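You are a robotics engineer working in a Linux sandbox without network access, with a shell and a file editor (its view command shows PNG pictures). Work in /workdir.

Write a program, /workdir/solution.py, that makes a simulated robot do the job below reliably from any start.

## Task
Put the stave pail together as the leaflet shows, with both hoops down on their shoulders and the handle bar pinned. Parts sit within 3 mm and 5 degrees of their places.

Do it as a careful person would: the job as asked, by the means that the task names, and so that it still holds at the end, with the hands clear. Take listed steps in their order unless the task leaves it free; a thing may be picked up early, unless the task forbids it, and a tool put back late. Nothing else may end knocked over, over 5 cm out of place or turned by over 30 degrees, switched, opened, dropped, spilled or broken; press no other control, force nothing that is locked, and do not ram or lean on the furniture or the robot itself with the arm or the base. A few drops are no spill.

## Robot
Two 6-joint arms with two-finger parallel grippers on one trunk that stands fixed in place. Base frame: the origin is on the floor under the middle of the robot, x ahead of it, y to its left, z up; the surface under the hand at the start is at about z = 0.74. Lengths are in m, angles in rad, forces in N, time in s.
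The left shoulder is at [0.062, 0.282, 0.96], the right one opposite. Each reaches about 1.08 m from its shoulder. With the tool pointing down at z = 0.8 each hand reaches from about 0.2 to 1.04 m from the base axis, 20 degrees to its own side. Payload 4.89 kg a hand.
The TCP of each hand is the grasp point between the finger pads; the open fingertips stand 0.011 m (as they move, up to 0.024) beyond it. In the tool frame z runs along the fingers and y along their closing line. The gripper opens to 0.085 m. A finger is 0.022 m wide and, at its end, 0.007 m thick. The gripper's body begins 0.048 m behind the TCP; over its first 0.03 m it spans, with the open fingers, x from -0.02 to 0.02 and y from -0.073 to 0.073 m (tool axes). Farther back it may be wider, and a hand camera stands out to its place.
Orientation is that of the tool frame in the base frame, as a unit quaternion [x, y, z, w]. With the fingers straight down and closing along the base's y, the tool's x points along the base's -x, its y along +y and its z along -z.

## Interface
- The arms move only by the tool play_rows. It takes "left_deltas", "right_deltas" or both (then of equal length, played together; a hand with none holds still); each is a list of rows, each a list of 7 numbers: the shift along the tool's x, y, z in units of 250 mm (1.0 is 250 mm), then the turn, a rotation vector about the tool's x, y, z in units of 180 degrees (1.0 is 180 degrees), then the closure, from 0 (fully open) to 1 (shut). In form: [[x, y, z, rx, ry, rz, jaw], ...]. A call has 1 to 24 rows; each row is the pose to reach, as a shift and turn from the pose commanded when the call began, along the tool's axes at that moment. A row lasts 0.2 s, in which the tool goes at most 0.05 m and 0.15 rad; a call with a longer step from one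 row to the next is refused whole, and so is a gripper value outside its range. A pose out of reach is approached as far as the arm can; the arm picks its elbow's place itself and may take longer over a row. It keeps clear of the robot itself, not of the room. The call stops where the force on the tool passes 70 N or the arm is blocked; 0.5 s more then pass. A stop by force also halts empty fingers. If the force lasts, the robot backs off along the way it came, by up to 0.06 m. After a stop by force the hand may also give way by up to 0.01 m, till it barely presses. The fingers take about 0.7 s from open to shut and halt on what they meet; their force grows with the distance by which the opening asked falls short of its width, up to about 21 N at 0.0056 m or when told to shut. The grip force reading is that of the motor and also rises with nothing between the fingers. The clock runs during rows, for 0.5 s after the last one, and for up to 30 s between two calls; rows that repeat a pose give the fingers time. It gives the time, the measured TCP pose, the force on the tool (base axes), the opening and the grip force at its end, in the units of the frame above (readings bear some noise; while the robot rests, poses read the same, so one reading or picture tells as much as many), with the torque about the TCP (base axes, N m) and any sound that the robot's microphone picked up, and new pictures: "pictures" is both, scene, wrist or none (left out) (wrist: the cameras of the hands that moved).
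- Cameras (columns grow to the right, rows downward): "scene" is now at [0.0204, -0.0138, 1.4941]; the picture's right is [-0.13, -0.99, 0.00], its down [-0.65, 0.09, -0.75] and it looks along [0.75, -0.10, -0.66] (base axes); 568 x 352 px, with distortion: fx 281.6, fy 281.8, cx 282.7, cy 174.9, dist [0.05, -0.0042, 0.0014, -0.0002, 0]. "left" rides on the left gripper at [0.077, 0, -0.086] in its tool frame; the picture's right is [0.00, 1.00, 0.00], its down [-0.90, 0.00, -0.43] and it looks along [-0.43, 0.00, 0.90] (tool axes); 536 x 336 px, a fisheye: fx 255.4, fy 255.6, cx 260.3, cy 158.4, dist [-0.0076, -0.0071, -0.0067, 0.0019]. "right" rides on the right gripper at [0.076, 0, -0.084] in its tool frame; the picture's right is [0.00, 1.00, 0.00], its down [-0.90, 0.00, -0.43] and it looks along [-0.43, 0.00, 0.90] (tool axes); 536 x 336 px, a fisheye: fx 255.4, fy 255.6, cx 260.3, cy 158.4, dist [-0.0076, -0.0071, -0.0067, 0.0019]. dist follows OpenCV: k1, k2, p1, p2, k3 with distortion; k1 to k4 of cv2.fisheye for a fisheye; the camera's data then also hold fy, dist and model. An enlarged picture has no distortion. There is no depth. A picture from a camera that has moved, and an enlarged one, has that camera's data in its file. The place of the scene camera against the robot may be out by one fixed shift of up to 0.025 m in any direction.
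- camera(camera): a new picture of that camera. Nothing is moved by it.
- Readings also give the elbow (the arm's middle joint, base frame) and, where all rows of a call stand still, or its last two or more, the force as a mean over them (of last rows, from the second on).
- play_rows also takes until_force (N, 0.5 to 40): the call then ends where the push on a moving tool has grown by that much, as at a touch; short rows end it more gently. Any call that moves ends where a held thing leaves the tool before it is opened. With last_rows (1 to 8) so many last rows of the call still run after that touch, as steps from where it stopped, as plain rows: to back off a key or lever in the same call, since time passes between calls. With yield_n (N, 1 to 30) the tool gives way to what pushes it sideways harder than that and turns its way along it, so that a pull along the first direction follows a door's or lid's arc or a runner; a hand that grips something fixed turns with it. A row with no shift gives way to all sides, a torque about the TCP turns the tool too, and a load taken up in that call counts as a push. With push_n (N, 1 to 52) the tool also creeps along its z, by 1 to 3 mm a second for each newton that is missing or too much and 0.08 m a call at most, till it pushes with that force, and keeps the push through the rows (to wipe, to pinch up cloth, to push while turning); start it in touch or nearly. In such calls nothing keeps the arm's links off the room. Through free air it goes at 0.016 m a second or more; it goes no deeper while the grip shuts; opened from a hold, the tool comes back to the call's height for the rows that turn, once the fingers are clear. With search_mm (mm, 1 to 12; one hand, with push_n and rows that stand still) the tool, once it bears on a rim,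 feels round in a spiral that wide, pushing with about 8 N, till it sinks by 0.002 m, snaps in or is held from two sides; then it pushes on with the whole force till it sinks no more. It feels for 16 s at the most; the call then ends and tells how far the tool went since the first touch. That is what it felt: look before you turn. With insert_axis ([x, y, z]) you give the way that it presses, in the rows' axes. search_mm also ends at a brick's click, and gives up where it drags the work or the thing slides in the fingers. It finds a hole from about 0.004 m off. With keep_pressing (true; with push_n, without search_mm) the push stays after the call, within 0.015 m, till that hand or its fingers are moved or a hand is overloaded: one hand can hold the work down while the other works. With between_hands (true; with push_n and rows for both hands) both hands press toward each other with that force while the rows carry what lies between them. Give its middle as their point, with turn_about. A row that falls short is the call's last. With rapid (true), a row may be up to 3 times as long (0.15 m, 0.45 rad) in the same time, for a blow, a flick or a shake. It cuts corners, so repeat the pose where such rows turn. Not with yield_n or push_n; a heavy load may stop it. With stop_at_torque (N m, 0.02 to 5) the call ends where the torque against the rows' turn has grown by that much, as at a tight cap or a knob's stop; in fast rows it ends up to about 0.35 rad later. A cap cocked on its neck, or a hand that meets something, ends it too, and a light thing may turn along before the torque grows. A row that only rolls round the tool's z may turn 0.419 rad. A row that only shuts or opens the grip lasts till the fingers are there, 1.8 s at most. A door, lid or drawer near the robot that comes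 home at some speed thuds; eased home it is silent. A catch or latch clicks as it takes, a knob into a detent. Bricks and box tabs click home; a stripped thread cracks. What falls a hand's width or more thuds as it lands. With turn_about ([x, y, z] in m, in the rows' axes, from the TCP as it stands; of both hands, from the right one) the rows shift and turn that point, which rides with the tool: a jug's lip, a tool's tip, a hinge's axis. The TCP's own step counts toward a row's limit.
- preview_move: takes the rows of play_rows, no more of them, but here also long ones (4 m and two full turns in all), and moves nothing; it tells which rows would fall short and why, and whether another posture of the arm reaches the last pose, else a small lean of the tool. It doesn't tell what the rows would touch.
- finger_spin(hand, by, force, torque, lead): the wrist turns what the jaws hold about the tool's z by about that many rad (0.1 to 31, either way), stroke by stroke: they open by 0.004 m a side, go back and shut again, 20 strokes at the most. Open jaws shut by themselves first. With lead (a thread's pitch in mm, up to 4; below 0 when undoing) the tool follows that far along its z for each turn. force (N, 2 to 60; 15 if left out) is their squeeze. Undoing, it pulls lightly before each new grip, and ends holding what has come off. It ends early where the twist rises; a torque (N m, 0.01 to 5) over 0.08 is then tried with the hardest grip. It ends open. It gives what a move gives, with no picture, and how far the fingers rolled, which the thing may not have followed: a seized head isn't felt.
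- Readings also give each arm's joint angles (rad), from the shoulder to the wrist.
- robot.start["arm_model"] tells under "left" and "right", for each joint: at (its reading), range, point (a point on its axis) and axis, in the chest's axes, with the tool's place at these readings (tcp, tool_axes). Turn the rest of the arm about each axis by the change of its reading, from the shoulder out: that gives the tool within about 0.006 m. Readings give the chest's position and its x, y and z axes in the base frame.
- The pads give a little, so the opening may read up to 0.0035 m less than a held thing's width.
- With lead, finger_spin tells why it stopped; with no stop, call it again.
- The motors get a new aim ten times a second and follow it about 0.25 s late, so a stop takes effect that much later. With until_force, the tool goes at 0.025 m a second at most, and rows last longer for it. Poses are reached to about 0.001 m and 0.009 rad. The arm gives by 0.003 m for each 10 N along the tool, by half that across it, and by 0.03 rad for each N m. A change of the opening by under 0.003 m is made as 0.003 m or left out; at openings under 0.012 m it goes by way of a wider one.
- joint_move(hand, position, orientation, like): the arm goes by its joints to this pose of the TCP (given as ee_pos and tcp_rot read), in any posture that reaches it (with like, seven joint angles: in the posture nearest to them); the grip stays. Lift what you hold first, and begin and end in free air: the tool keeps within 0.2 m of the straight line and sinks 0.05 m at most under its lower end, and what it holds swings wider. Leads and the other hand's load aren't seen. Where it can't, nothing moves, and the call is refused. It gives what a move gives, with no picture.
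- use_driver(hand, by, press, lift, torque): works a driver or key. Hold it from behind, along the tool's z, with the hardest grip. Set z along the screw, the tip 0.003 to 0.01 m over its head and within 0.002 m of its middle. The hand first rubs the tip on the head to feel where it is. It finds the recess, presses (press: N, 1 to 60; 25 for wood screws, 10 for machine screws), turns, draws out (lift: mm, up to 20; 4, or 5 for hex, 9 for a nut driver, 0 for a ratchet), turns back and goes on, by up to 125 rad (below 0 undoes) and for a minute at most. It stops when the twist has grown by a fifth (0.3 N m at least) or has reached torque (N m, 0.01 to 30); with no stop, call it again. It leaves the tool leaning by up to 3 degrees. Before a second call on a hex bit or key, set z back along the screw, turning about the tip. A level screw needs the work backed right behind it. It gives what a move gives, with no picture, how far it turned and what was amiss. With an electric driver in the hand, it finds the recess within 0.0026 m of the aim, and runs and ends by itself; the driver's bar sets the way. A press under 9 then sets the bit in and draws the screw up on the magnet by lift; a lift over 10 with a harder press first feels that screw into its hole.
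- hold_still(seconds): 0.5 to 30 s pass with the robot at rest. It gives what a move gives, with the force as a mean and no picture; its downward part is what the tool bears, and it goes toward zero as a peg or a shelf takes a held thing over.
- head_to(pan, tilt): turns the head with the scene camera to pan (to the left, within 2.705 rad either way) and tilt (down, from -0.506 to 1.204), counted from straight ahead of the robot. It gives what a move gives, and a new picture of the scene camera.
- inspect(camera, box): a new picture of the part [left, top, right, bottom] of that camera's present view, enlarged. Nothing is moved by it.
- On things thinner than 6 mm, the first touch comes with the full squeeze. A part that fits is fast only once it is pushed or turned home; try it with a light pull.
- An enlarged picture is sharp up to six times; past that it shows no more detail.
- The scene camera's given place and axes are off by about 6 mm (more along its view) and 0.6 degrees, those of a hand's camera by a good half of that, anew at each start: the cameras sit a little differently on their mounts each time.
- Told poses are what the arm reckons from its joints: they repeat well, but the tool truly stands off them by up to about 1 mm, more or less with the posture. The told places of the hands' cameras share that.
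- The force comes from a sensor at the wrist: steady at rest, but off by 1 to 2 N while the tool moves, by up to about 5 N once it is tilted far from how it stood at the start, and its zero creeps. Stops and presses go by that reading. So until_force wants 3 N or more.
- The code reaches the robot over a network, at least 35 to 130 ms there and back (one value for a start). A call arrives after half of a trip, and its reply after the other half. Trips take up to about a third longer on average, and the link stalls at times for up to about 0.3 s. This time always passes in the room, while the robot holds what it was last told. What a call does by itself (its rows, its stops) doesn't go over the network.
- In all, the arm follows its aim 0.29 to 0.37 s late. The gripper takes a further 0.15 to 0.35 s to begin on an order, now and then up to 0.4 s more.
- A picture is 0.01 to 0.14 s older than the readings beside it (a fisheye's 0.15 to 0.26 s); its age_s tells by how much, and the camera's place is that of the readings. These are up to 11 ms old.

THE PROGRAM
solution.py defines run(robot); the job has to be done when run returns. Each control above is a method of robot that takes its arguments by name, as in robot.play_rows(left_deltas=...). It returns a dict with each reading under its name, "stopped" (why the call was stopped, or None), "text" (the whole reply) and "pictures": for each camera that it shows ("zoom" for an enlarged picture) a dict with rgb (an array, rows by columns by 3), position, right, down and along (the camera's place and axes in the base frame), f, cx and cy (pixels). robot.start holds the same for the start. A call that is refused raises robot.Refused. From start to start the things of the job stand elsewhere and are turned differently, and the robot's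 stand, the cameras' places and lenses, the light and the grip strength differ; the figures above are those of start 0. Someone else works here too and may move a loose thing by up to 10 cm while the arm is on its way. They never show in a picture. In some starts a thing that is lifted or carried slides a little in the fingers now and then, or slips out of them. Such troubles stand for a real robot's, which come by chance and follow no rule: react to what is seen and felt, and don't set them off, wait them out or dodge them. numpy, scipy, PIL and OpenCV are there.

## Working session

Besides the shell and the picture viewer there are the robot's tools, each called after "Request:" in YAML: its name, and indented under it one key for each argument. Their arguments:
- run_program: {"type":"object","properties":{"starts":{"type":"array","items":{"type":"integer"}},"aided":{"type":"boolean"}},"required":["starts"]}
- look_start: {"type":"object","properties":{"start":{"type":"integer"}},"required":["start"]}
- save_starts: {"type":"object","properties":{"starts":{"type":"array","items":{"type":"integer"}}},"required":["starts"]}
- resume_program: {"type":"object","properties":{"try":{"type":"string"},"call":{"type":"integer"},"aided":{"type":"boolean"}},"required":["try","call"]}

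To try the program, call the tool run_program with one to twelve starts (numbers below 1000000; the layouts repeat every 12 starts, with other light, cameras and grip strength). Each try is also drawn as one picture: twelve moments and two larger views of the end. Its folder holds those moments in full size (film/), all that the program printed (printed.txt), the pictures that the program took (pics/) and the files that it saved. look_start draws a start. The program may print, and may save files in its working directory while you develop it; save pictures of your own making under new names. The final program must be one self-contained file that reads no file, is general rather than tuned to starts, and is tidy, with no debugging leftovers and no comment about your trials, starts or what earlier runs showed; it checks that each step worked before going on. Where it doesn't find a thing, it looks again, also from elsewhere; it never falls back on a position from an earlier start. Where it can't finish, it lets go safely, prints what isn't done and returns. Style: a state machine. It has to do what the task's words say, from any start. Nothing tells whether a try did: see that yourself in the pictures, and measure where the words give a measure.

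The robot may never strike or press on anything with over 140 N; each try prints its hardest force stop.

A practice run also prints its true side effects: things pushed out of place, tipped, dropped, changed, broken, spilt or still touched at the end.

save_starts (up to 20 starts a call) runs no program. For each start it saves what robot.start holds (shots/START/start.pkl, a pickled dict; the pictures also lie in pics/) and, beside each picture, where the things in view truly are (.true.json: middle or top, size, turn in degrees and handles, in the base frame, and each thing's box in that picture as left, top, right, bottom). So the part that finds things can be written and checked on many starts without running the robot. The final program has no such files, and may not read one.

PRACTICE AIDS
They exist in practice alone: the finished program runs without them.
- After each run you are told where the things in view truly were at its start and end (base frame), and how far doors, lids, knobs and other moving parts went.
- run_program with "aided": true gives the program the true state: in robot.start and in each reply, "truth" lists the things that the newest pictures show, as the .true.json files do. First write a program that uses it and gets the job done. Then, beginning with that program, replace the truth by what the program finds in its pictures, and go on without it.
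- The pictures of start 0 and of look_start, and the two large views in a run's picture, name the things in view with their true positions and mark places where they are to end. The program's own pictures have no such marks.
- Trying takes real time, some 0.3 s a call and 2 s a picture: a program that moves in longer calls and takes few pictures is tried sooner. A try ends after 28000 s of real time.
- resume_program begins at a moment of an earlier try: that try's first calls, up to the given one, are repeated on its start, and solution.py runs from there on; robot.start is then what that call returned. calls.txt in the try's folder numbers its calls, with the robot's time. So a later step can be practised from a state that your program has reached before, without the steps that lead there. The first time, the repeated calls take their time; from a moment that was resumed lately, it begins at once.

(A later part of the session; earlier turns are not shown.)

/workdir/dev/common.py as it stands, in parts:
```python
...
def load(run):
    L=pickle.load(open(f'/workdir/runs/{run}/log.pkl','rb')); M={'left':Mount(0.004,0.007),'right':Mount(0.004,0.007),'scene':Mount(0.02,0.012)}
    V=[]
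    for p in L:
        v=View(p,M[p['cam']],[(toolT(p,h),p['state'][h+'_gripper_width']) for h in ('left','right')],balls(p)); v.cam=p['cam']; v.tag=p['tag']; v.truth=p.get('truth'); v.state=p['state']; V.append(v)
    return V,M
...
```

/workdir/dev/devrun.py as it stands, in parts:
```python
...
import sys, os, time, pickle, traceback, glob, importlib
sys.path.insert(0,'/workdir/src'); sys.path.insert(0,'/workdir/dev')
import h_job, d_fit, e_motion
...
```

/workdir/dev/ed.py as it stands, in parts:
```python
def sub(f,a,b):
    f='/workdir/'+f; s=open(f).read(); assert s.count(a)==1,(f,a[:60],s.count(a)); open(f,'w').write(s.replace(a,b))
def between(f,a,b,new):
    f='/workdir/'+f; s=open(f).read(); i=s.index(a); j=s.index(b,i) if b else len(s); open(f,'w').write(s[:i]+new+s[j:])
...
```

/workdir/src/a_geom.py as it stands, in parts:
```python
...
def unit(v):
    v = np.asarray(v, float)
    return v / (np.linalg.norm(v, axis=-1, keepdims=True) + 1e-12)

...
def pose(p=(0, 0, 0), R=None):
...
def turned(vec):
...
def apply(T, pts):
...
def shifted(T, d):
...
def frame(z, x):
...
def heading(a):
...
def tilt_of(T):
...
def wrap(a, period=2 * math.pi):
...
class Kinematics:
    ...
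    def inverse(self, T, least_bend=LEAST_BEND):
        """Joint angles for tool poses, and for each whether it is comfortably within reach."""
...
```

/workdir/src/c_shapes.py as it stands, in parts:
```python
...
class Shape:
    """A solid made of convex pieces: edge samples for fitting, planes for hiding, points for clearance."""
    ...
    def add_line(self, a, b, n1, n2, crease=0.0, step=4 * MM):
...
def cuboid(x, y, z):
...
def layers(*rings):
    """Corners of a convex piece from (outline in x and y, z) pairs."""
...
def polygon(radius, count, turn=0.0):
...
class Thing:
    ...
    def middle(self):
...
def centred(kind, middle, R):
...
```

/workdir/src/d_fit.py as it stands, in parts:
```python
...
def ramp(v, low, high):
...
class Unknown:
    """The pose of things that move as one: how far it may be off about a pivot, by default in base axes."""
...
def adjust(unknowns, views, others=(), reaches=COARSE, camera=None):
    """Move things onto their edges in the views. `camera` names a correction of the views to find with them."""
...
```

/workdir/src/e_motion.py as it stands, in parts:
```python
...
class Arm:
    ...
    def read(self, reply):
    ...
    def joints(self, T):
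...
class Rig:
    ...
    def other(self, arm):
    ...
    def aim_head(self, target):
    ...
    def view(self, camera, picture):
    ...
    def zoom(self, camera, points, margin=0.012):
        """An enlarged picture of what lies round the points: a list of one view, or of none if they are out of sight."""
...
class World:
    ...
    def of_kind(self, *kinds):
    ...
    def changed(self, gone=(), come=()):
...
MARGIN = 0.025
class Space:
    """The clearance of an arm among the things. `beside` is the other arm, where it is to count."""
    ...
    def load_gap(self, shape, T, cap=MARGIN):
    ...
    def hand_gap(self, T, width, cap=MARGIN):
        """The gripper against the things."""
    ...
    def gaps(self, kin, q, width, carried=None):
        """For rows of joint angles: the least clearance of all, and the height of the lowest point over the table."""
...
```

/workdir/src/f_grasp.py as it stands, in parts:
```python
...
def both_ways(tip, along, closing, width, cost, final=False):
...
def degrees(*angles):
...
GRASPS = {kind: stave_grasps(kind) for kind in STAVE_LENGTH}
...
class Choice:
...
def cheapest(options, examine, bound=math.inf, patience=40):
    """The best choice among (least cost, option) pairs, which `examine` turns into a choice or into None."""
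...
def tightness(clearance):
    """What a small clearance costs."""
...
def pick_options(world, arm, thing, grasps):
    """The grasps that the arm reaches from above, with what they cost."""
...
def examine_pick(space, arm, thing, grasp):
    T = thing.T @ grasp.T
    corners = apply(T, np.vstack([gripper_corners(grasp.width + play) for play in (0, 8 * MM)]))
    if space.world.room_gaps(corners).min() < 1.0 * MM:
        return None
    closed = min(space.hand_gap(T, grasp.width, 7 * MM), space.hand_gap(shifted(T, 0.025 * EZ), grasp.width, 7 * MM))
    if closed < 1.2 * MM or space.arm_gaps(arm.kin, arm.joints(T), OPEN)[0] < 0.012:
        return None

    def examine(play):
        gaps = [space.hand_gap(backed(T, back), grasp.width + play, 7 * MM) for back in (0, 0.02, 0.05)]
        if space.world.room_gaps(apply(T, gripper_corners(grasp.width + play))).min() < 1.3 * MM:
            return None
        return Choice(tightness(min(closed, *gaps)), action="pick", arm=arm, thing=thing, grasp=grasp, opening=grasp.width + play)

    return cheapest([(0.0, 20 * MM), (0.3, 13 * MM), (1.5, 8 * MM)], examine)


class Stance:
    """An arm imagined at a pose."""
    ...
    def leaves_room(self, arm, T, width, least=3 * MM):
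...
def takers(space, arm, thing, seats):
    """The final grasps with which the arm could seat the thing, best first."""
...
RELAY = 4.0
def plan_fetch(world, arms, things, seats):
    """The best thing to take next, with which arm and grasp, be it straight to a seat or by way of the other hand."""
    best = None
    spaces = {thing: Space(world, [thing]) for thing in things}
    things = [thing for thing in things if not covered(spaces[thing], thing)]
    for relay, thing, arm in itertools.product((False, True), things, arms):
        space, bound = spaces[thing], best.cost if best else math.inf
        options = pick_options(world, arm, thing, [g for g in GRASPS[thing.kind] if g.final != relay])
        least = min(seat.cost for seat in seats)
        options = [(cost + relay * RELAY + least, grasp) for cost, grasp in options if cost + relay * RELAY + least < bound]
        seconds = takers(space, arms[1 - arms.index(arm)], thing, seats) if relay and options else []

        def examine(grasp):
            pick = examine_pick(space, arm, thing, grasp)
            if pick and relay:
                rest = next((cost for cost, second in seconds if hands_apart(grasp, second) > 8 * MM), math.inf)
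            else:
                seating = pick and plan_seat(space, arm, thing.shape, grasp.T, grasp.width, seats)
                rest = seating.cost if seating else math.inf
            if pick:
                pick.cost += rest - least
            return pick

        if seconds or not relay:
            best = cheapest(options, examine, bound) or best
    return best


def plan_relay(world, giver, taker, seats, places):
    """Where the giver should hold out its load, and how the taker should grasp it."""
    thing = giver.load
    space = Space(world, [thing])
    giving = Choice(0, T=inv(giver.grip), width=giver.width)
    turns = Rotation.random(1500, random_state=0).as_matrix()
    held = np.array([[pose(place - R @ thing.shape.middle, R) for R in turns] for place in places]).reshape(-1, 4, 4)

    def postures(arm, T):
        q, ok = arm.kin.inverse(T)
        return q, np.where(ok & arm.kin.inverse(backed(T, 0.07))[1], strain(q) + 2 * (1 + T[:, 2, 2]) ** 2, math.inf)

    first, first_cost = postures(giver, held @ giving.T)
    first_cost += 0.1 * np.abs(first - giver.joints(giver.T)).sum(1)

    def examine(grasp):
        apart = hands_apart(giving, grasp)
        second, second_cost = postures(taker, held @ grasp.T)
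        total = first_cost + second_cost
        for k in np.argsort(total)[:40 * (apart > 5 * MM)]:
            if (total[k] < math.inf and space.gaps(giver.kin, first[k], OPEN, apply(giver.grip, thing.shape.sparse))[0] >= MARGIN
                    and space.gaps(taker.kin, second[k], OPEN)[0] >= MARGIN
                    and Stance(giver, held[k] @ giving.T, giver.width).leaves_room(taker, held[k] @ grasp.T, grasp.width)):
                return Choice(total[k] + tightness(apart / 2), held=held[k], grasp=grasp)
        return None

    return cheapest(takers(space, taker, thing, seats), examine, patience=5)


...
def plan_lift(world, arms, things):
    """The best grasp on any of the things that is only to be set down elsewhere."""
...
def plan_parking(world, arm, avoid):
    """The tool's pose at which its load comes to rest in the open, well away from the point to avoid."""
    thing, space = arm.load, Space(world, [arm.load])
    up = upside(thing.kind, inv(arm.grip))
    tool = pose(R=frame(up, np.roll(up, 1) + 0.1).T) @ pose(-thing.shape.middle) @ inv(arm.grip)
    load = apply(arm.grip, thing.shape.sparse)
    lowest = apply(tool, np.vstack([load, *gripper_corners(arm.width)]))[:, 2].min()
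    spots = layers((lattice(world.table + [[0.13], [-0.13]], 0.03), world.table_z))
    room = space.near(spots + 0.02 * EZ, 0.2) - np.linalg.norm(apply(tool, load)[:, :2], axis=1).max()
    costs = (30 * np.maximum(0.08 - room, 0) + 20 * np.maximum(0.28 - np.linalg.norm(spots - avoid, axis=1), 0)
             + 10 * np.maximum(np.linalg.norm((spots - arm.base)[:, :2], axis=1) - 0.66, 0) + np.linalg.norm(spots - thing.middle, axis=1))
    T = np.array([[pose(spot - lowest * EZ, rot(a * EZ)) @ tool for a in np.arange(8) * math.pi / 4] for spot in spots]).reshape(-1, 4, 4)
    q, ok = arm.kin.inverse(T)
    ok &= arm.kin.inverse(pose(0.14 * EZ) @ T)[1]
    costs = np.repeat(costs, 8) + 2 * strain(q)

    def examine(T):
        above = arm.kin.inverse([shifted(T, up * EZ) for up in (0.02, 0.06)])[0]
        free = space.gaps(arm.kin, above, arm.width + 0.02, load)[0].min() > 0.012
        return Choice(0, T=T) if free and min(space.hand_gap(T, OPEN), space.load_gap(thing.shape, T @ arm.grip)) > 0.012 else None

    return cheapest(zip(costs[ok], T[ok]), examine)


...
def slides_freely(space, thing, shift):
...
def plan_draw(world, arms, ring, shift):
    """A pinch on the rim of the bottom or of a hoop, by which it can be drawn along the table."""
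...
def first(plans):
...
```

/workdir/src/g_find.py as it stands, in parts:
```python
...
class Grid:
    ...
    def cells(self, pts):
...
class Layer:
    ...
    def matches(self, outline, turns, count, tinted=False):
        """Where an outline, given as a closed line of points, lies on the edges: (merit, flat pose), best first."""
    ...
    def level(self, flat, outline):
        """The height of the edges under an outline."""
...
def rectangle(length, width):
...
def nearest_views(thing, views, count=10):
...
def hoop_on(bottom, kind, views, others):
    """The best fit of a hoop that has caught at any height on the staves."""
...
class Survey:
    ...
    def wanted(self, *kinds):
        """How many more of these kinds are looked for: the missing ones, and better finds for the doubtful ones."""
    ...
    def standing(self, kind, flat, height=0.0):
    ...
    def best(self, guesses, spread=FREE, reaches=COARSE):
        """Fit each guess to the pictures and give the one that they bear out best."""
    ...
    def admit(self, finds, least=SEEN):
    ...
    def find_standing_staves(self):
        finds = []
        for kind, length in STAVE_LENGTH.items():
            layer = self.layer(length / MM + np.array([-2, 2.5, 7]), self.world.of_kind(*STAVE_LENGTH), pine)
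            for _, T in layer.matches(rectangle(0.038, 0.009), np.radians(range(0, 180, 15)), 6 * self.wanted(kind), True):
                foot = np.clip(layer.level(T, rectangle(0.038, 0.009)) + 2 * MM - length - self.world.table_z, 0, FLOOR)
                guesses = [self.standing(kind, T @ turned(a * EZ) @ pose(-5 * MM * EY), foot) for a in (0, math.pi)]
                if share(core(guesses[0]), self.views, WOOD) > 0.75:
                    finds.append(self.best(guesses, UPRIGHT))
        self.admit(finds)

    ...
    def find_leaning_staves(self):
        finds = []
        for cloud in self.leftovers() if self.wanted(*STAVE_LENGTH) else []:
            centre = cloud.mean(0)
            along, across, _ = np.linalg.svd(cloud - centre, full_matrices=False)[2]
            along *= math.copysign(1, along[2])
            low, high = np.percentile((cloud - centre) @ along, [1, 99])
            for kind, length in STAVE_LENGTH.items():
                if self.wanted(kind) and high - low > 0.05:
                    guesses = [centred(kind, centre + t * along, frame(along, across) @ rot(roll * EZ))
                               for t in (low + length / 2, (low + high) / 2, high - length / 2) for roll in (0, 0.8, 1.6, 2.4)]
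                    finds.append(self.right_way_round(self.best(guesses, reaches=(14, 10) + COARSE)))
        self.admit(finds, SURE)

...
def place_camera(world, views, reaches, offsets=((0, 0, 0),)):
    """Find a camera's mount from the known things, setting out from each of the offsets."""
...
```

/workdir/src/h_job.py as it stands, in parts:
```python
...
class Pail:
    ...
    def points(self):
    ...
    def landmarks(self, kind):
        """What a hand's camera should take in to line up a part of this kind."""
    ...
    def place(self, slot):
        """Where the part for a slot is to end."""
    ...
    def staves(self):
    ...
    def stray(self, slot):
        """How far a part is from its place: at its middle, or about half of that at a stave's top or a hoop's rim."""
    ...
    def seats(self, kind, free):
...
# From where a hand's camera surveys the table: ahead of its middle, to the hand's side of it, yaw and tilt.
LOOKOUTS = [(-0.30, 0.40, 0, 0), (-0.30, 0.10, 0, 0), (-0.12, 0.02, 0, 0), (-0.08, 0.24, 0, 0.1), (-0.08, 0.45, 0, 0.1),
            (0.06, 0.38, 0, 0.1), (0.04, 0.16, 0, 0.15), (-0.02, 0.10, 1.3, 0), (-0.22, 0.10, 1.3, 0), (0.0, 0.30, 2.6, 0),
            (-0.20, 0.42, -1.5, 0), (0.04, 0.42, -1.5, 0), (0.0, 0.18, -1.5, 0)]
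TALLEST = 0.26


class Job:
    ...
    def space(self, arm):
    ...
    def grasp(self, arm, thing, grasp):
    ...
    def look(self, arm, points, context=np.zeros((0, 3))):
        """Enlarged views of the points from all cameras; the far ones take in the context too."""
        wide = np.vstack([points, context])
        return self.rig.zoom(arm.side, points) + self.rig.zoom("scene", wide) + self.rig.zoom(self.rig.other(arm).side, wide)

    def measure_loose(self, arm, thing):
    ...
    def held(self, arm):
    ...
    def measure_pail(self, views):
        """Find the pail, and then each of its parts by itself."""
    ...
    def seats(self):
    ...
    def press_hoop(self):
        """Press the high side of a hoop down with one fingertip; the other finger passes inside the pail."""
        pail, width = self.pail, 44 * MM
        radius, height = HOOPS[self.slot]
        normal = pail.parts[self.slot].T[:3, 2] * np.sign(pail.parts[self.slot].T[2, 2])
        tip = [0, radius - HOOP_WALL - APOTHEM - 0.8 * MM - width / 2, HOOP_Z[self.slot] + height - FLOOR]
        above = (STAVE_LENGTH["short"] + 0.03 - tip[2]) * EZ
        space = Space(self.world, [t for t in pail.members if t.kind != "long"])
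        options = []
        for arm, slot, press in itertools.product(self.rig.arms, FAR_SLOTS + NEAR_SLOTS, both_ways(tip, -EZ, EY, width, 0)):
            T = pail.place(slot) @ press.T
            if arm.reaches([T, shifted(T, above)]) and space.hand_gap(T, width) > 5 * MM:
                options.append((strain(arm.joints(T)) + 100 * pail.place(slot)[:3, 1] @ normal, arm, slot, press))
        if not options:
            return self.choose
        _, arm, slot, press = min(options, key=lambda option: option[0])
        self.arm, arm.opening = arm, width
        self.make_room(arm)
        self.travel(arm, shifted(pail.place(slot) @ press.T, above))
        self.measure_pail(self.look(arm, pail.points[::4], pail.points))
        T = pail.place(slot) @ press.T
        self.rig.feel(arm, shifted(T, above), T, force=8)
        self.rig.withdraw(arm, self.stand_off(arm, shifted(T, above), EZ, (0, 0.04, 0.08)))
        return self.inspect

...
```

```bash
cd /workdir && cp -r src src_bak5 && awk 'length>120{print FILENAME":"FNR":"length": "$0}' src/?_*.py; python - <<'E'
import re,glob,ast,collections
src=''.join(open(f).read() for f in sorted(glob.glob('/workdir/src/?_*.py')))
words=collections.Counter(re.findall(r'\w+',src))
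t=ast.parse(src)
names=set()
for n in ast.walk(t):
    if isinstance(n,(ast.FunctionDef,ast.ClassDef)): names.add(n.name)
    if isinstance(n,ast.Name) and isinstance(n.ctx,ast.Store): names.add(n.id)
    if isinstance(n,ast.Attribute) and isinstance(n.ctx,ast.Store): names.add(n.attr)
    if isinstance(n,ast.arg): names.add(n.arg)
    if isinstance(n,ast.alias): names.add(n.asname or n.name)
print([n for n in names if words[n]<2])
# unused locals
for f in ast.walk(t):
    if isinstance(f,ast.FunctionDef):
        st={n.id for n in ast.walk(f) if isinstance(n,ast.Name) and isinstance(n.ctx,ast.Store)}|{a.arg for a in f.args.args}
        ld={n.id for n in ast.walk(f) if isinstance(n,ast.Name) and isinstance(n.ctx,ast.Load)}
        u=st-ld-{'_','self'}
        if u: print(f.name,u)
E
```

```text
src/c_shapes.py:221:127:     shape = Shape([corners + [c + [0.004, 0, -0.003] for c in corners] + list(cuboid((foot,), (-width / 2, width / 2), (0,)))],
src/c_shapes.py:225:125:         shape.add_line(corners[i], corners[j], face, 0.1 * np.cross(face, unit(corners[j] - corners[i])) - face, 1.0, 8 * MM)
src/d_fit.py:41:122:     pine = wood * ((1 - glare) * ramp(hue - 0.001 * (np.clip(r, 110, 215) - 200), 0.52, 0.58) + glare * ramp(g, 140, 160))
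src/e_motion.py:124:121:         """An enlarged picture of what lies round the points: a list of one view, or of none if they are out of sight."""
src/f_grasp.py:207:130:         return Choice(tightness(min(closed, *gaps)), action="pick", arm=arm, thing=thing, grasp=grasp, opening=grasp.width + play)
src/f_grasp.py:242:123:     """The best seat for a part that the tool holds with the pose `grip` in the part's frame. `slack` eases the margins."""
src/f_grasp.py:297:124:         options = [(cost + relay * RELAY + least, grasp) for cost, grasp in options if cost + relay * RELAY + least < bound]
src/f_grasp.py:336:129:             if (total[k] < math.inf and space.gaps(giver.kin, first[k], OPEN, apply(giver.grip, thing.shape.sparse))[0] >= MARGIN
src/f_grasp.py:338:123:                     and Stance(giver, held[k] @ giving.T, giver.width).leaves_room(taker, held[k] @ grasp.T, grasp.width)):
src/f_grasp.py:376:139:              + 10 * np.maximum(np.linalg.norm((spots - arm.base)[:, :2], axis=1) - 0.66, 0) + np.linalg.norm(spots - thing.middle, axis=1))
src/f_grasp.py:377:138:     T = np.array([[pose(spot - lowest * EZ, rot(a * EZ)) @ tool for a in np.arange(8) * math.pi / 4] for spot in spots]).reshape(-1, 4, 4)
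src/f_grasp.py:385:131:         return Choice(0, T=T) if free and min(space.hand_gap(T, OPEN), space.load_gap(thing.shape, T @ arm.grip)) > 0.012 else None
src/f_grasp.py:416:126:         return free and space.load_gap(thing.shape, end) > 6 * MM and plan_lift(world.changed([thing]), arms, [thing.at(end)])
src/f_grasp.py:421:127:         poses = [shifted(T, up * EZ) for up in (0.05, 0.02, 0)] + [shifted(press(flat, along, R), t * shift) for t in (0.6, 1)]
src/f_grasp.py:469:127:         return (plan_draw(world, arms, hoop, s) for s in shifts if on_table(hoop.middle + s) and slides_freely(space, hoop, s))
src/f_grasp.py:488:123:     return plan_lift(world, arms, things) or first(by(planner, thing) for planner in (lift, plan_drag) for thing in things)
src/f_grasp.py:502:126:     shifts = [d * heading(a) for d in (0, 0.03, 0.045, 0.06, 0.08, 0.1, 0.125, 0.15) for a in np.radians(range(120, 241, 15))]
src/g_find.py:19:122:         return tuple(np.clip(np.round((pts[..., :2] - self.low) / self.step).astype(int), 0, np.subtract(self.size, 1)).T)
src/g_find.py:79:125:         line = np.concatenate([np.linspace(a, b, math.ceil(2 * abs(b - a)), endpoint=False) for a, b in zip(ends, ends[1:])])
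src/g_find.py:87:126:             np.add.at(template, tuple(cells.T), (-(along / np.abs(along) / spin) ** 2 / len(line)).view(float).reshape(-1, 2))
src/g_find.py:133:128:     return apply(stave.T, cuboid(np.linspace(-11, 11, 5) * MM, (5 * MM,), STAVE_LENGTH[stave.kind] - np.array([5, 9, 13]) * MM))
src/g_find.py:227:122:         return thing.visible < 60 or thing.score > (SURE if thing.kind in SLENDER and thing not in self.joined else FAINT)
src/g_find.py:238:121:         return self.missing(*kinds) + sum(t.score < CERTAIN and t not in self.joined for t in self.world.of_kind(*kinds))
src/g_find.py:266:136:         found = layer.matches(rectangle(0.04, LEAFLET[0]) + [0.02, 0], np.radians(range(-40, 41, 2)), 3 * self.missing("leaflet"), True)
src/g_find.py:274:128:         rings = [self.best([self.standing(kind, T @ turned(a * EZ)) for a in (0, 0.17, 0.35)[:1 if kind in HOOPS else 3]], FLAT)
src/g_find.py:283:121:                 self.admit([hoop_on(self.joined[0], kind, nearest_views(self.joined[0], self.views), self.world.things)])
src/g_find.py:289:123:             for _, T in layer.matches(rectangle(0.038, 0.009), np.radians(range(0, 180, 15)), 6 * self.wanted(kind), True):
src/g_find.py:299:127:         for kind, (width, rolls) in itertools.product(STAVE_LENGTH, ((0.039, (0,)), (0.029, (-45, 45)), (0.018, (-105, -75)))):
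src/g_find.py:303:123:                 guesses = [centred(kind, middle, T[:3, :3] @ frame(EX, EY) @ rot(roll * EZ)) for roll in np.radians(rolls)]
src/g_find.py:313:125:         found = layer.matches(np.vstack([side, side[::-1] * [1, -1]]), np.radians(range(0, 360, 4)), 3 * self.missing("bar"))
src/g_find.py:315:125:         found = layer.matches(rectangle(2 * BLOCK[0], 2 * BLOCK[0]), np.radians(range(0, 90, 10)), 3 * self.missing("block"))
src/g_find.py:362:127:                                for t in (low + length / 2, (low + high) / 2, high - length / 2) for roll in (0, 0.8, 1.6, 2.4)]
src/h_job.py:27:160:                 if np.linalg.norm(off * [1, 1, 0.1 if kind in HOOPS else 1]) < 8 * MM and (kind not in STAVE_LENGTH or gap(thing.T, self.place(slot))[1] < 0.2):
src/h_job.py:36:123:         built = [Thing(kind, shifted(self.place(slot), shift)) for kind, slots in steps for slot in slots if slot != "pin"]
src/h_job.py:62:134:         return apply(self.bottom.T, layers((polygon(STAVE_RADII[2], 12), STAVE_TOP), (polygon(STAVE_RADII[2], 2, math.pi / 2), 0.19)))
src/h_job.py:95:130:             return max(abs(middle[2]), 0.55 * (abs(middle[2]) + HOOPS[slot][0] * min(tilt_of(part.T), math.pi - tilt_of(part.T))))
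src/h_job.py:155:123:             (0.06, 0.38, 0, 0.1), (0.04, 0.16, 0, 0.15), (-0.02, 0.10, 1.3, 0), (-0.22, 0.10, 1.3, 0), (0.0, 0.30, 2.6, 0),
src/h_job.py:278:134:                 T = pose([x, y, world.table_z + TALLEST + 0.08], rot((yaw + 10 * aside) * arm.kin.sign * EZ) @ rot(-tilt * EY) @ DOWN)
src/h_job.py:288:125:         return self.rig.zoom(arm.side, points) + self.rig.zoom("scene", wide) + self.rig.zoom(self.rig.other(arm).side, wide)
src/h_job.py:310:133:         slips = [pose([0, 0, z], rot(turn * EY)) for z in (0, 0.008) for turn in (0, 0.12, -0.12, 0.3, -0.3, 0.55, -0.55, 0.9, -0.9)]
src/h_job.py:349:133:         adjust([self.held(arm), Unknown([stave], LEANING, stave.T), Unknown(rest, NUDGED)], views, self.world.things, FINE, "jitter")
src/h_job.py:377:128:         unknowns = [Unknown([t], LEANING, t.T) if t.kind in STAVE_LENGTH else Unknown([t], RESTING if t.kind in HOOPS else FREE)
src/h_job.py:427:127:         place_camera(world, [rig.aim_head(bottom.middle)], (30, 20, 12, 8, 5, 4), 0.018 * np.array([0 * EX, EX, -EX, EY, -EY]))
src/h_job.py:547:135:         plan = functools.partial(plan_seat, Space(self.world, [arm.load]), arm, arm.load.shape, inv(arm.grip), arm.width, self.seats())
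src/h_job.py:558:139:         return {"wide": self.lay_hoop, "narrow": self.lay_hoop, "bar": self.thread_bar, "pin": self.set_pin}.get(self.slot, self.set_stave)
src/h_job.py:576:130:         self.measure_pail(self.look(self.arm, pail.points[::4] if "wide" in pail.parts else pail.landmarks("short"), pail.points))
src/h_job.py:583:122:         if pail.staves and pail.stray(self.slot) > (ASTRAY if pail.between_steps else ASKEW) and self.mendings < MENDINGS:
src/h_job.py:637:124:         for arm, slot, press in itertools.product(self.rig.arms, FAR_SLOTS + NEAR_SLOTS, both_ways(tip, -EZ, EY, width, 0)):
src/h_job.py:719:122:         missing = [NAMES[kind] for kind, slots in STEPS for slot in slots if not self.pail or slot not in self.pail.parts]
src/h_job.py:720:130:         askew = [NAMES[part.kind] for slot, part in self.pail.parts.items() if self.pail.stray(slot) > ASKEW] if self.pail else []
['__len__', '*']
__init__ {'total'}
leftovers {'total'}
```

```bash
cd /workdir && cat dev/ed.py && python - <<'E'
import sys; sys.path.insert(0,'/workdir/dev')
from ed import *
sub(C,'''    shape = Shape([corners + [c + [0.004, 0, -0.003] for c in corners] + list(cuboid((foot,), (-width / 2, width / 2), (0,)))],
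                  step=7 * MM, edges=False)
    face = unit([-height, 0, depth])
    for i, j in ((0, 1), (1, 3), (3, 2), (2, 0)):
        shape.add_line(corners[i], corners[j], face, 0.1 * np.cross(face, unit(corners[j] - corners[i])) - face, 1.0, 8 * MM)
''','''    behind = [c + [0.004, 0, -0.003] for c in corners] + list(cuboid((foot,), (-width / 2, width / 2), (0,)))
    shape = Shape([corners + behind], step=7 * MM, edges=False)
    face = unit([-height, 0, depth])
    for i, j in ((0, 1), (1, 3), (3, 2), (2, 0)):
        back = 0.1 * np.cross(face, unit(corners[j] - corners[i])) - face
        shape.add_line(corners[i], corners[j], face, back, 1.0, 8 * MM)
''')
sub(D,'''    pine = wood * ((1 - glare) * ramp(hue - 0.001 * (np.clip(r, 110, 215) - 200), 0.52, 0.58) + glare * ramp(g, 140, 160))
''','''    yellowish = ramp(hue - 0.001 * (np.clip(r, 110, 215) - 200), 0.52, 0.58)
    pine = wood * ((1 - glare) * yellowish + glare * ramp(g, 140, 160))
''')
sub(E,'''"""An enlarged picture of what lies round the points: a list of one view, or of none if they are out of sight."""''',
'''"""An enlarged picture of the points, as a list of one view, or of none if they are out of sight."""''')
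sub(F,'''        return Choice(tightness(min(closed, *gaps)), action="pick", arm=arm, thing=thing, grasp=grasp, opening=grasp.width + play)
''','''        return Choice(tightness(min(closed, *gaps)), action="pick", arm=arm, thing=thing, grasp=grasp,
                      opening=grasp.width + play)
''')
sub(F,'''"""The best seat for a part that the tool holds with the pose `grip` in the part's frame. `slack` eases the margins."""''',
'''"""The best seat for a part that is held with the tool pose `grip` in its frame. `slack` eases the margins."""''')
sub(F,'''        options = pick_options(world, arm, thing, [g for g in GRASPS[thing.kind] if g.final != relay])
        least = min(seat.cost for seat in seats)
        options = [(cost + relay * RELAY + least, grasp) for cost, grasp in options if cost + relay * RELAY + least < bound]
''','''        least = min(seat.cost for seat in seats)
        floor = relay * RELAY + least
        options = pick_options(world, arm, thing, [g for g in GRASPS[thing.kind] if g.final != relay])
        options = [(cost + floor, grasp) for cost, grasp in options if cost + floor < bound]
''')
sub(F,'''    first, first_cost = postures(giver, held @ giving.T)
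    first_cost += 0.1 * np.abs(first - giver.joints(giver.T)).sum(1)
''','''    giver_q, giver_cost = postures(giver, held @ giving.T)
    giver_cost += 0.1 * np.abs(giver_q - giver.joints(giver.T)).sum(1)
    carried = apply(giver.grip, thing.shape.sparse)
''')
between(F,'''        second, second_cost = postures(taker, held @ grasp.T)
''','''        return None

    return cheapest(takers(''','''        taker_q, taker_cost = postures(taker, held @ grasp.T)
        total = giver_cost + taker_cost
        for k in np.argsort(total)[:40 * (apart > 5 * MM)]:
            if (total[k] < math.inf and space.gaps(giver.kin, giver_q[k], OPEN, carried)[0] >= MARGIN
                    and space.gaps(taker.kin, taker_q[k], OPEN)[0] >= MARGIN):
                stance = Stance(giver, held[k] @ giving.T, giver.width)
                if stance.leaves_room(taker, held[k] @ grasp.T, grasp.width):
                    return Choice(total[k] + tightness(apart / 2), held=held[k], grasp=grasp)
''')
E
grep -n "def plan_relay" -A38 src/f_grasp.py
```

```text
def sub(f,a,b):
    f='/workdir/'+f; s=open(f).read(); assert s.count(a)==1,(f,a[:60],s.count(a)); open(f,'w').write(s.replace(a,b))
def between(f,a,b,new):
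    f='/workdir/'+f; s=open(f).read(); i=s.index(a); j=s.index(b,i) if b else len(s); open(f,'w').write(s[:i]+new+s[j:])
A,B,C,D,E,F,G,H=['src/'+n+'.py' for n in 'a_geom b_camera c_shapes d_fit e_motion f_grasp g_find h_job'.split()]
318:def plan_relay(world, giver, taker, seats, places):
319-    """Where the giver should hold out its load, and how the taker should grasp it."""
320-    thing = giver.load
321-    space = Space(world, [thing])
322-    giving = Choice(0, T=inv(giver.grip), width=giver.width)
323-    turns = Rotation.random(1500, random_state=0).as_matrix()
324-    held = np.array([[pose(place - R @ thing.shape.middle, R) for R in turns] for place in places]).reshape(-1, 4, 4)
325-
326-    def postures(arm, T):
327-        q, ok = arm.kin.inverse(T)
328-        return q, np.where(ok & arm.kin.inverse(backed(T, 0.07))[1], strain(q) + 2 * (1 + T[:, 2, 2]) ** 2, math.inf)
329-
330-    giver_q, giver_cost = postures(giver, held @ giving.T)
331-    giver_cost += 0.1 * np.abs(giver_q - giver.joints(giver.T)).sum(1)
332-    carried = apply(giver.grip, thing.shape.sparse)
333-
334-    def examine(grasp):
335-        apart = hands_apart(giving, grasp)
336-        taker_q, taker_cost = postures(taker, held @ grasp.T)
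337-        total = giver_cost + taker_cost
338-        for k in np.argsort(total)[:40 * (apart > 5 * MM)]:
339-            if (total[k] < math.inf and space.gaps(giver.kin, giver_q[k], OPEN, carried)[0] >= MARGIN
340-                    and space.gaps(taker.kin, taker_q[k], OPEN)[0] >= MARGIN):
341-                stance = Stance(giver, held[k] @ giving.T, giver.width)
342-                if stance.leaves_room(taker, held[k] @ grasp.T, grasp.width):
343-                    return Choice(total[k] + tightness(apart / 2), held=held[k], grasp=grasp)
344-        return None
345-
346-    return cheapest(takers(space, taker, thing, seats), examine, patience=5)
347-
348-
349-UPSIDES = {"short": [EZ, EY, -EY], "long": [EZ, EY, -EY], "bar": [EZ, -EZ, EY, -EY], "wide": [EZ, -EZ],
350-           "narrow": [EZ, -EZ], "bottom": [EZ], "pin": [heading(k * math.pi / 12) for k in range(24)]}
351-
352-
353-def upside(kind, tool):
354-    """Of the sides that a part can rest with upward, the one toward a tool with this pose in the part's frame."""
355-    return min(UPSIDES[kind], key=lambda up: up @ tool[:3, 2])
356-
```

```bash
cd /workdir && python - <<'E'
import sys; sys.path.insert(0,'/workdir/dev')
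from ed import *
between(F,'''    costs = (30 * np.maximum(0.08 - room, 0)''','''    q, ok = arm.kin.inverse(T)
    ok &= arm.kin.inverse(pose(0.14''','''    reach = np.linalg.norm((spots - arm.base)[:, :2], axis=1)
    costs = (30 * np.maximum(0.08 - room, 0) + 20 * np.maximum(0.28 - np.linalg.norm(spots - avoid, axis=1), 0)
             + 10 * np.maximum(reach - 0.66, 0) + np.linalg.norm(spots - thing.middle, axis=1))
    T = np.array([pose(spot - lowest * EZ, rot(k * math.pi / 4 * EZ)) @ tool for spot in spots for k in range(8)])
''')
sub(F,'''        return Choice(0, T=T) if free and min(space.hand_gap(T, OPEN), space.load_gap(thing.shape, T @ arm.grip)) > 0.012 else None
''','''        free = free and min(space.hand_gap(T, OPEN), space.load_gap(thing.shape, T @ arm.grip)) > 0.012
        return Choice(0, T=T) if free else None
''')
sub(F,'''        return free and space.load_gap(thing.shape, end) > 6 * MM and plan_lift(world.changed([thing]), arms, [thing.at(end)])
''','''        free = free and space.load_gap(thing.shape, end) > 6 * MM
        return free and plan_lift(world.changed([thing]), arms, [thing.at(end)])
''')
sub(F,'''        poses = [shifted(T, up * EZ) for up in (0.05, 0.02, 0)] + [shifted(press(flat, along, R), t * shift) for t in (0.6, 1)]
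''','''        poses = [shifted(T, up * EZ) for up in (0.05, 0.02, 0)]
        poses += [shifted(press(flat, along, R), t * shift) for t in (0.6, 1)]
''')
sub(F,'''        return (plan_draw(world, arms, hoop, s) for s in shifts if on_table(hoop.middle + s) and slides_freely(space, hoop, s))
''','''        return (plan_draw(world, arms, hoop, shift) for shift in shifts
                if on_table(hoop.middle + shift) and slides_freely(space, hoop, shift))
''')
sub(F,'''    return plan_lift(world, arms, things) or first(by(planner, thing) for planner in (lift, plan_drag) for thing in things)
''','''    indirect = (by(planner, thing) for planner in (lift, plan_drag) for thing in things)
    return plan_lift(world, arms, things) or first(indirect)
''')
sub(F,'''    shifts = [d * heading(a) for d in (0, 0.03, 0.045, 0.06, 0.08, 0.1, 0.125, 0.15) for a in np.radians(range(120, 241, 15))]
''','''    lengths = (0, 0.03, 0.045, 0.06, 0.08, 0.1, 0.125, 0.15)
    shifts = [length * heading(a) for length in lengths for a in np.radians(range(120, 241, 15))]
''')
sub(G,'''        return tuple(np.clip(np.round((pts[..., :2] - self.low) / self.step).astype(int), 0, np.subtract(self.size, 1)).T)
''','''        cells = np.round((pts[..., :2] - self.low) / self.step).astype(int)
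        return tuple(np.clip(cells, 0, np.subtract(self.size, 1)).T)
''')
sub(G,'''        line = np.concatenate([np.linspace(a, b, math.ceil(2 * abs(b - a)), endpoint=False) for a, b in zip(ends, ends[1:])])
''','''        sides = [np.linspace(a, b, math.ceil(2 * abs(b - a)), endpoint=False) for a, b in zip(ends, ends[1:])]
        line = np.concatenate(sides)
''')
sub(G,'''            np.add.at(template, tuple(cells.T), (-(along / np.abs(along) / spin) ** 2 / len(line)).view(float).reshape(-1, 2))
''','''            normals = -(along / np.abs(along) / spin) ** 2 / len(line)
            np.add.at(template, tuple(cells.T), normals.view(float).reshape(-1, 2))
''')
sub(G,'''    return apply(stave.T, cuboid(np.linspace(-11, 11, 5) * MM, (5 * MM,), STAVE_LENGTH[stave.kind] - np.array([5, 9, 13]) * MM))
''','''    heights = STAVE_LENGTH[stave.kind] - np.array([5, 9, 13]) * MM
    return apply(stave.T, cuboid(np.linspace(-11, 11, 5) * MM, (5 * MM,), heights))
''')
sub(G,'''        return thing.visible < 60 or thing.score > (SURE if thing.kind in SLENDER and thing not in self.joined else FAINT)
''','''        least = SURE if thing.kind in SLENDER and thing not in self.joined else FAINT
        return thing.visible < 60 or thing.score > least
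''')
sub(G,'''        return self.missing(*kinds) + sum(t.score < CERTAIN and t not in self.joined for t in self.world.of_kind(*kinds))
''','''        doubtful = [t for t in self.world.of_kind(*kinds) if t.score < CERTAIN and t not in self.joined]
        return self.missing(*kinds) + len(doubtful)
''')
sub(G,'''        found = layer.matches(rectangle(0.04, LEAFLET[0]) + [0.02, 0], np.radians(range(-40, 41, 2)), 3 * self.missing("leaflet"), True)
''','''        front = rectangle(0.04, LEAFLET[0]) + [0.02, 0]
        found = layer.matches(front, np.radians(range(-40, 41, 2)), 3 * self.missing("leaflet"), True)
''')
sub(G,'''        rings = [self.best([self.standing(kind, T @ turned(a * EZ)) for a in (0, 0.17, 0.35)[:1 if kind in HOOPS else 3]], FLAT)
                 for _, T in layer.matches(polygon(0.08, 48), [0], len(kinds) + 1) for kind in kinds]
''','''        yaws = {kind: (0,) if kind in HOOPS else (0, 0.17, 0.35) for kind in kinds}
        rings = [self.best([self.standing(kind, T @ turned(yaw * EZ)) for yaw in yaws[kind]], FLAT)
                 for _, T in layer.matches(polygon(0.08, 48), [0], len(kinds) + 1) for kind in kinds]
''')
sub(G,'''                self.admit([hoop_on(self.joined[0], kind, nearest_views(self.joined[0], self.views), self.world.things)])
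''','''                bottom = self.joined[0]
                self.admit([hoop_on(bottom, kind, nearest_views(bottom, self.views), self.world.things)])
''')
sub(G,'''        finds = []
        for kind, length in STAVE_LENGTH.items():
            layer = self.layer(length''','''        finds, top = [], rectangle(0.038, 0.009)
        for kind, length in STAVE_LENGTH.items():
            layer = self.layer(length''')
sub(G,'''            for _, T in layer.matches(rectangle(0.038, 0.009), np.radians(range(0, 180, 15)), 6 * self.wanted(kind), True):
                foot = np.clip(layer.level(T, rectangle(0.038, 0.009)) + 2 * MM''','''            for _, T in layer.matches(top, np.radians(range(0, 180, 15)), 6 * self.wanted(kind), True):
                foot = np.clip(layer.level(T, top) + 2 * MM''')
sub(G,'''        for kind, (width, rolls) in itertools.product(STAVE_LENGTH, ((0.039, (0,)), (0.029, (-45, 45)), (0.018, (-105, -75)))):
''','''        rolls_by_width = {0.039: (0,), 0.029: (-45, 45), 0.018: (-105, -75)}
        for kind, (width, rolls) in itertools.product(STAVE_LENGTH, rolls_by_width.items()):
''')
sub(G,'''                guesses = [centred(kind, middle, T[:3, :3] @ frame(EX, EY) @ rot(roll * EZ)) for roll in np.radians(rolls)]
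''','''                lying = T[:3, :3] @ frame(EX, EY)
                guesses = [centred(kind, middle, lying @ rot(roll * EZ)) for roll in np.radians(rolls)]
''')
sub(G,'''        found = layer.matches(np.vstack([side, side[::-1] * [1, -1]]), np.radians(range(0, 360, 4)), 3 * self.missing("bar"))
''','''        outline = np.vstack([side, side[::-1] * [1, -1]])
        found = layer.matches(outline, np.radians(range(0, 360, 4)), 3 * self.missing("bar"))
''')
sub(G,'''        found = layer.matches(rectangle(2 * BLOCK[0], 2 * BLOCK[0]), np.radians(range(0, 90, 10)), 3 * self.missing("block"))
''','''        outline = rectangle(2 * BLOCK[0], 2 * BLOCK[0])
        found = layer.matches(outline, np.radians(range(0, 90, 10)), 3 * self.missing("block"))
''')
sub(G,'''                    guesses = [centred(kind, centre + t * along, frame(along, across) @ rot(roll * EZ))
                               for t in (low + length / 2, (low + high) / 2, high - length / 2) for roll in (0, 0.8, 1.6, 2.4)]
''','''                    middles = (low + length / 2, (low + high) / 2, high - length / 2)
                    guesses = [centred(kind, centre + t * along, frame(along, across) @ rot(roll * EZ))
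                               for t in middles for roll in (0, 0.8, 1.6, 2.4)]
''')
sub(H,'''                if np.linalg.norm(off * [1, 1, 0.1 if kind in HOOPS else 1]) < 8 * MM and (kind not in STAVE_LENGTH or gap(thing.T, self.place(slot))[1] < 0.2):
''','''                near = np.linalg.norm(off * [1, 1, 0.1 if kind in HOOPS else 1]) < 8 * MM
                if near and (kind not in STAVE_LENGTH or gap(thing.T, self.place(slot))[1] < 0.2):
''')
sub(H,'''        built = [Thing(kind, shifted(self.place(slot), shift)) for kind, slots in steps for slot in slots if slot != "pin"]
''','''        built = [Thing(kind, shifted(self.place(slot), shift))
                 for kind, slots in steps for slot in slots if slot != "pin"]
''')
sub(H,'''        return apply(self.bottom.T, layers((polygon(STAVE_RADII[2], 12), STAVE_TOP), (polygon(STAVE_RADII[2], 2, math.pi / 2), 0.19)))
''','''        tops = layers((polygon(STAVE_RADII[2], FACETS), STAVE_TOP), (polygon(STAVE_RADII[2], 2, math.pi / 2), 0.19))
        return apply(self.bottom.T, tops)
''')
sub(H,'''            return max(abs(middle[2]), 0.55 * (abs(middle[2]) + HOOPS[slot][0] * min(tilt_of(part.T), math.pi - tilt_of(part.T))))
''','''            tilt = abs(wrap(tilt_of(part.T), math.pi))
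            return max(abs(middle[2]), 0.55 * (abs(middle[2]) + HOOPS[slot][0] * tilt))
''')
sub(H,'''LOOKOUTS = [(-0.30, 0.40, 0, 0), (-0.30, 0.10, 0, 0), (-0.12, 0.02, 0, 0), (-0.08, 0.24, 0, 0.1), (-0.08, 0.45, 0, 0.1),
            (0.06, 0.38, 0, 0.1), (0.04, 0.16, 0, 0.15), (-0.02, 0.10, 1.3, 0), (-0.22, 0.10, 1.3, 0), (0.0, 0.30, 2.6, 0),
            (-0.20, 0.42, -1.5, 0), (0.04, 0.42, -1.5, 0), (0.0, 0.18, -1.5, 0)]
''','''LOOKOUTS = [(-0.30, 0.40, 0, 0), (-0.30, 0.10, 0, 0), (-0.12, 0.02, 0, 0), (-0.08, 0.24, 0, 0.1),
            (-0.08, 0.45, 0, 0.1), (0.06, 0.38, 0, 0.1), (0.04, 0.16, 0, 0.15), (-0.02, 0.10, 1.3, 0),
            (-0.22, 0.10, 1.3, 0), (0.0, 0.30, 2.6, 0), (-0.20, 0.42, -1.5, 0), (0.04, 0.42, -1.5, 0),
            (0.0, 0.18, -1.5, 0)]
''')
sub(H,'''                T = pose([x, y, world.table_z + TALLEST + 0.08], rot((yaw + 10 * aside) * arm.kin.sign * EZ) @ rot(-tilt * EY) @ DOWN)
''','''                R = rot((yaw + 10 * aside) * arm.kin.sign * EZ) @ rot(-tilt * EY) @ DOWN
                T = pose([x, y, world.table_z + TALLEST + 0.08], R)
''')
sub(H,'''        wide = np.vstack([points, context])
        return self.rig.zoom(arm.side, points) + self.rig.zoom("scene", wide) + self.rig.zoom(self.rig.other(arm).side, wide)
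''','''        rig, wide = self.rig, np.vstack([points, context])
        return rig.zoom(arm.side, points) + rig.zoom("scene", wide) + rig.zoom(rig.other(arm).side, wide)
''')
sub(H,'''        slips = [pose([0, 0, z], rot(turn * EY)) for z in (0, 0.008) for turn in (0, 0.12, -0.12, 0.3, -0.3, 0.55, -0.55, 0.9, -0.9)]
''','''        slips = [pose(z * EZ, rot(turn * EY)) for z in (0, 0.008) for turn in degrees(0, 7, 17, 32, 52)]
''')
sub(H,'''        adjust([self.held(arm), Unknown([stave], LEANING, stave.T), Unknown(rest, NUDGED)], views, self.world.things, FINE, "jitter")
''','''        unknowns = [self.held(arm), Unknown([stave], LEANING, stave.T), Unknown(rest, NUDGED)]
        adjust(unknowns, views, self.world.things, FINE, "jitter")
''')
sub(H,'''        unknowns = [Unknown([t], LEANING, t.T) if t.kind in STAVE_LENGTH else Unknown([t], RESTING if t.kind in HOOPS else FREE)
                    for t in pail.parts.values()]
''','''        unknowns = [Unknown([t], LEANING, t.T) for t in pail.staves.values()]
        unknowns += [Unknown([t], RESTING if t.kind in HOOPS else FREE)
                     for t in pail.parts.values() if t.kind not in STAVE_LENGTH]
''')
sub(H,'''        place_camera(world, [rig.aim_head(bottom.middle)], (30, 20, 12, 8, 5, 4), 0.018 * np.array([0 * EX, EX, -EX, EY, -EY]))
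''','''        offsets = 0.018 * np.array([0 * EX, EX, -EX, EY, -EY])
        place_camera(world, [rig.aim_head(bottom.middle)], (30, 20, 12, 8, 5, 4), offsets)
''')
sub(H,'''        plan = functools.partial(plan_seat, Space(self.world, [arm.load]), arm, arm.load.shape, inv(arm.grip), arm.width, self.seats())
''','''        space = Space(self.world, [arm.load])
        plan = functools.partial(plan_seat, space, arm, arm.load.shape, inv(arm.grip), arm.width, self.seats())
''')
sub(H,'''        return {"wide": self.lay_hoop, "narrow": self.lay_hoop, "bar": self.thread_bar, "pin": self.set_pin}.get(self.slot, self.set_stave)
''','''        fittings = {"wide": self.lay_hoop, "narrow": self.lay_hoop, "bar": self.thread_bar, "pin": self.set_pin}
        return fittings.get(self.slot, self.set_stave)
''')
sub(H,'''        self.measure_pail(self.look(self.arm, pail.points[::4] if "wide" in pail.parts else pail.landmarks("short"), pail.points))
''','''        close = pail.points[::4] if "wide" in pail.parts else pail.landmarks("short")
        self.measure_pail(self.look(self.arm, close, pail.points))
''')
sub(H,'''        if pail.staves and pail.stray(self.slot) > (ASTRAY if pail.between_steps else ASKEW) and self.mendings < MENDINGS:
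''','''        allowed = ASTRAY if pail.between_steps else ASKEW
        if pail.staves and pail.stray(self.slot) > allowed and self.mendings < MENDINGS:
''')
sub(H,'''        options = []
        for arm, slot, press in itertools.product(self.rig.arms, FAR_SLOTS + NEAR_SLOTS, both_ways(tip, -EZ, EY, width, 0)):
''','''        options, presses = [], both_ways(tip, -EZ, EY, width, 0)
        for arm, slot, press in itertools.product(self.rig.arms, FAR_SLOTS + NEAR_SLOTS, presses):
''')
sub(H,'''        missing = [NAMES[kind] for kind, slots in STEPS for slot in slots if not self.pail or slot not in self.pail.parts]
        askew = [NAMES[part.kind] for slot, part in self.pail.parts.items() if self.pail.stray(slot) > ASKEW] if self.pail else []
''','''        parts = self.pail.parts if self.pail else {}
        missing = [NAMES[kind] for kind, slots in STEPS for slot in slots if slot not in parts]
        askew = [NAMES[part.kind] for slot, part in parts.items() if self.pail.stray(slot) > ASKEW]
''')
E
awk 'length>120{print FILENAME":"FNR":"length": "$0}' src/?_*.py; cat dev/dryall; cat dev/regall
```

```text
#!/bin/bash
cd /workdir/dev; export OMP_NUM_THREADS=1 OPENBLAS_NUM_THREADS=1
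python dry.py 0,1,2,3,4,5 > /tmp/d1.txt 2>&1 &  python dry.py 6,7,8,9,10,11 > /tmp/d2.txt 2>&1; wait; cat /tmp/d1.txt /tmp/d2.txt
#!/bin/bash
cd /workdir/dev; export OMP_NUM_THREADS=1 OPENBLAS_NUM_THREADS=1
python reg.py 0 2 $1 > /tmp/e1.txt 2>&1 &  python reg.py 1 2 $1 > /tmp/e2.txt 2>&1; wait; cat /tmp/e1.txt /tmp/e2.txt | cut -c1-330
```

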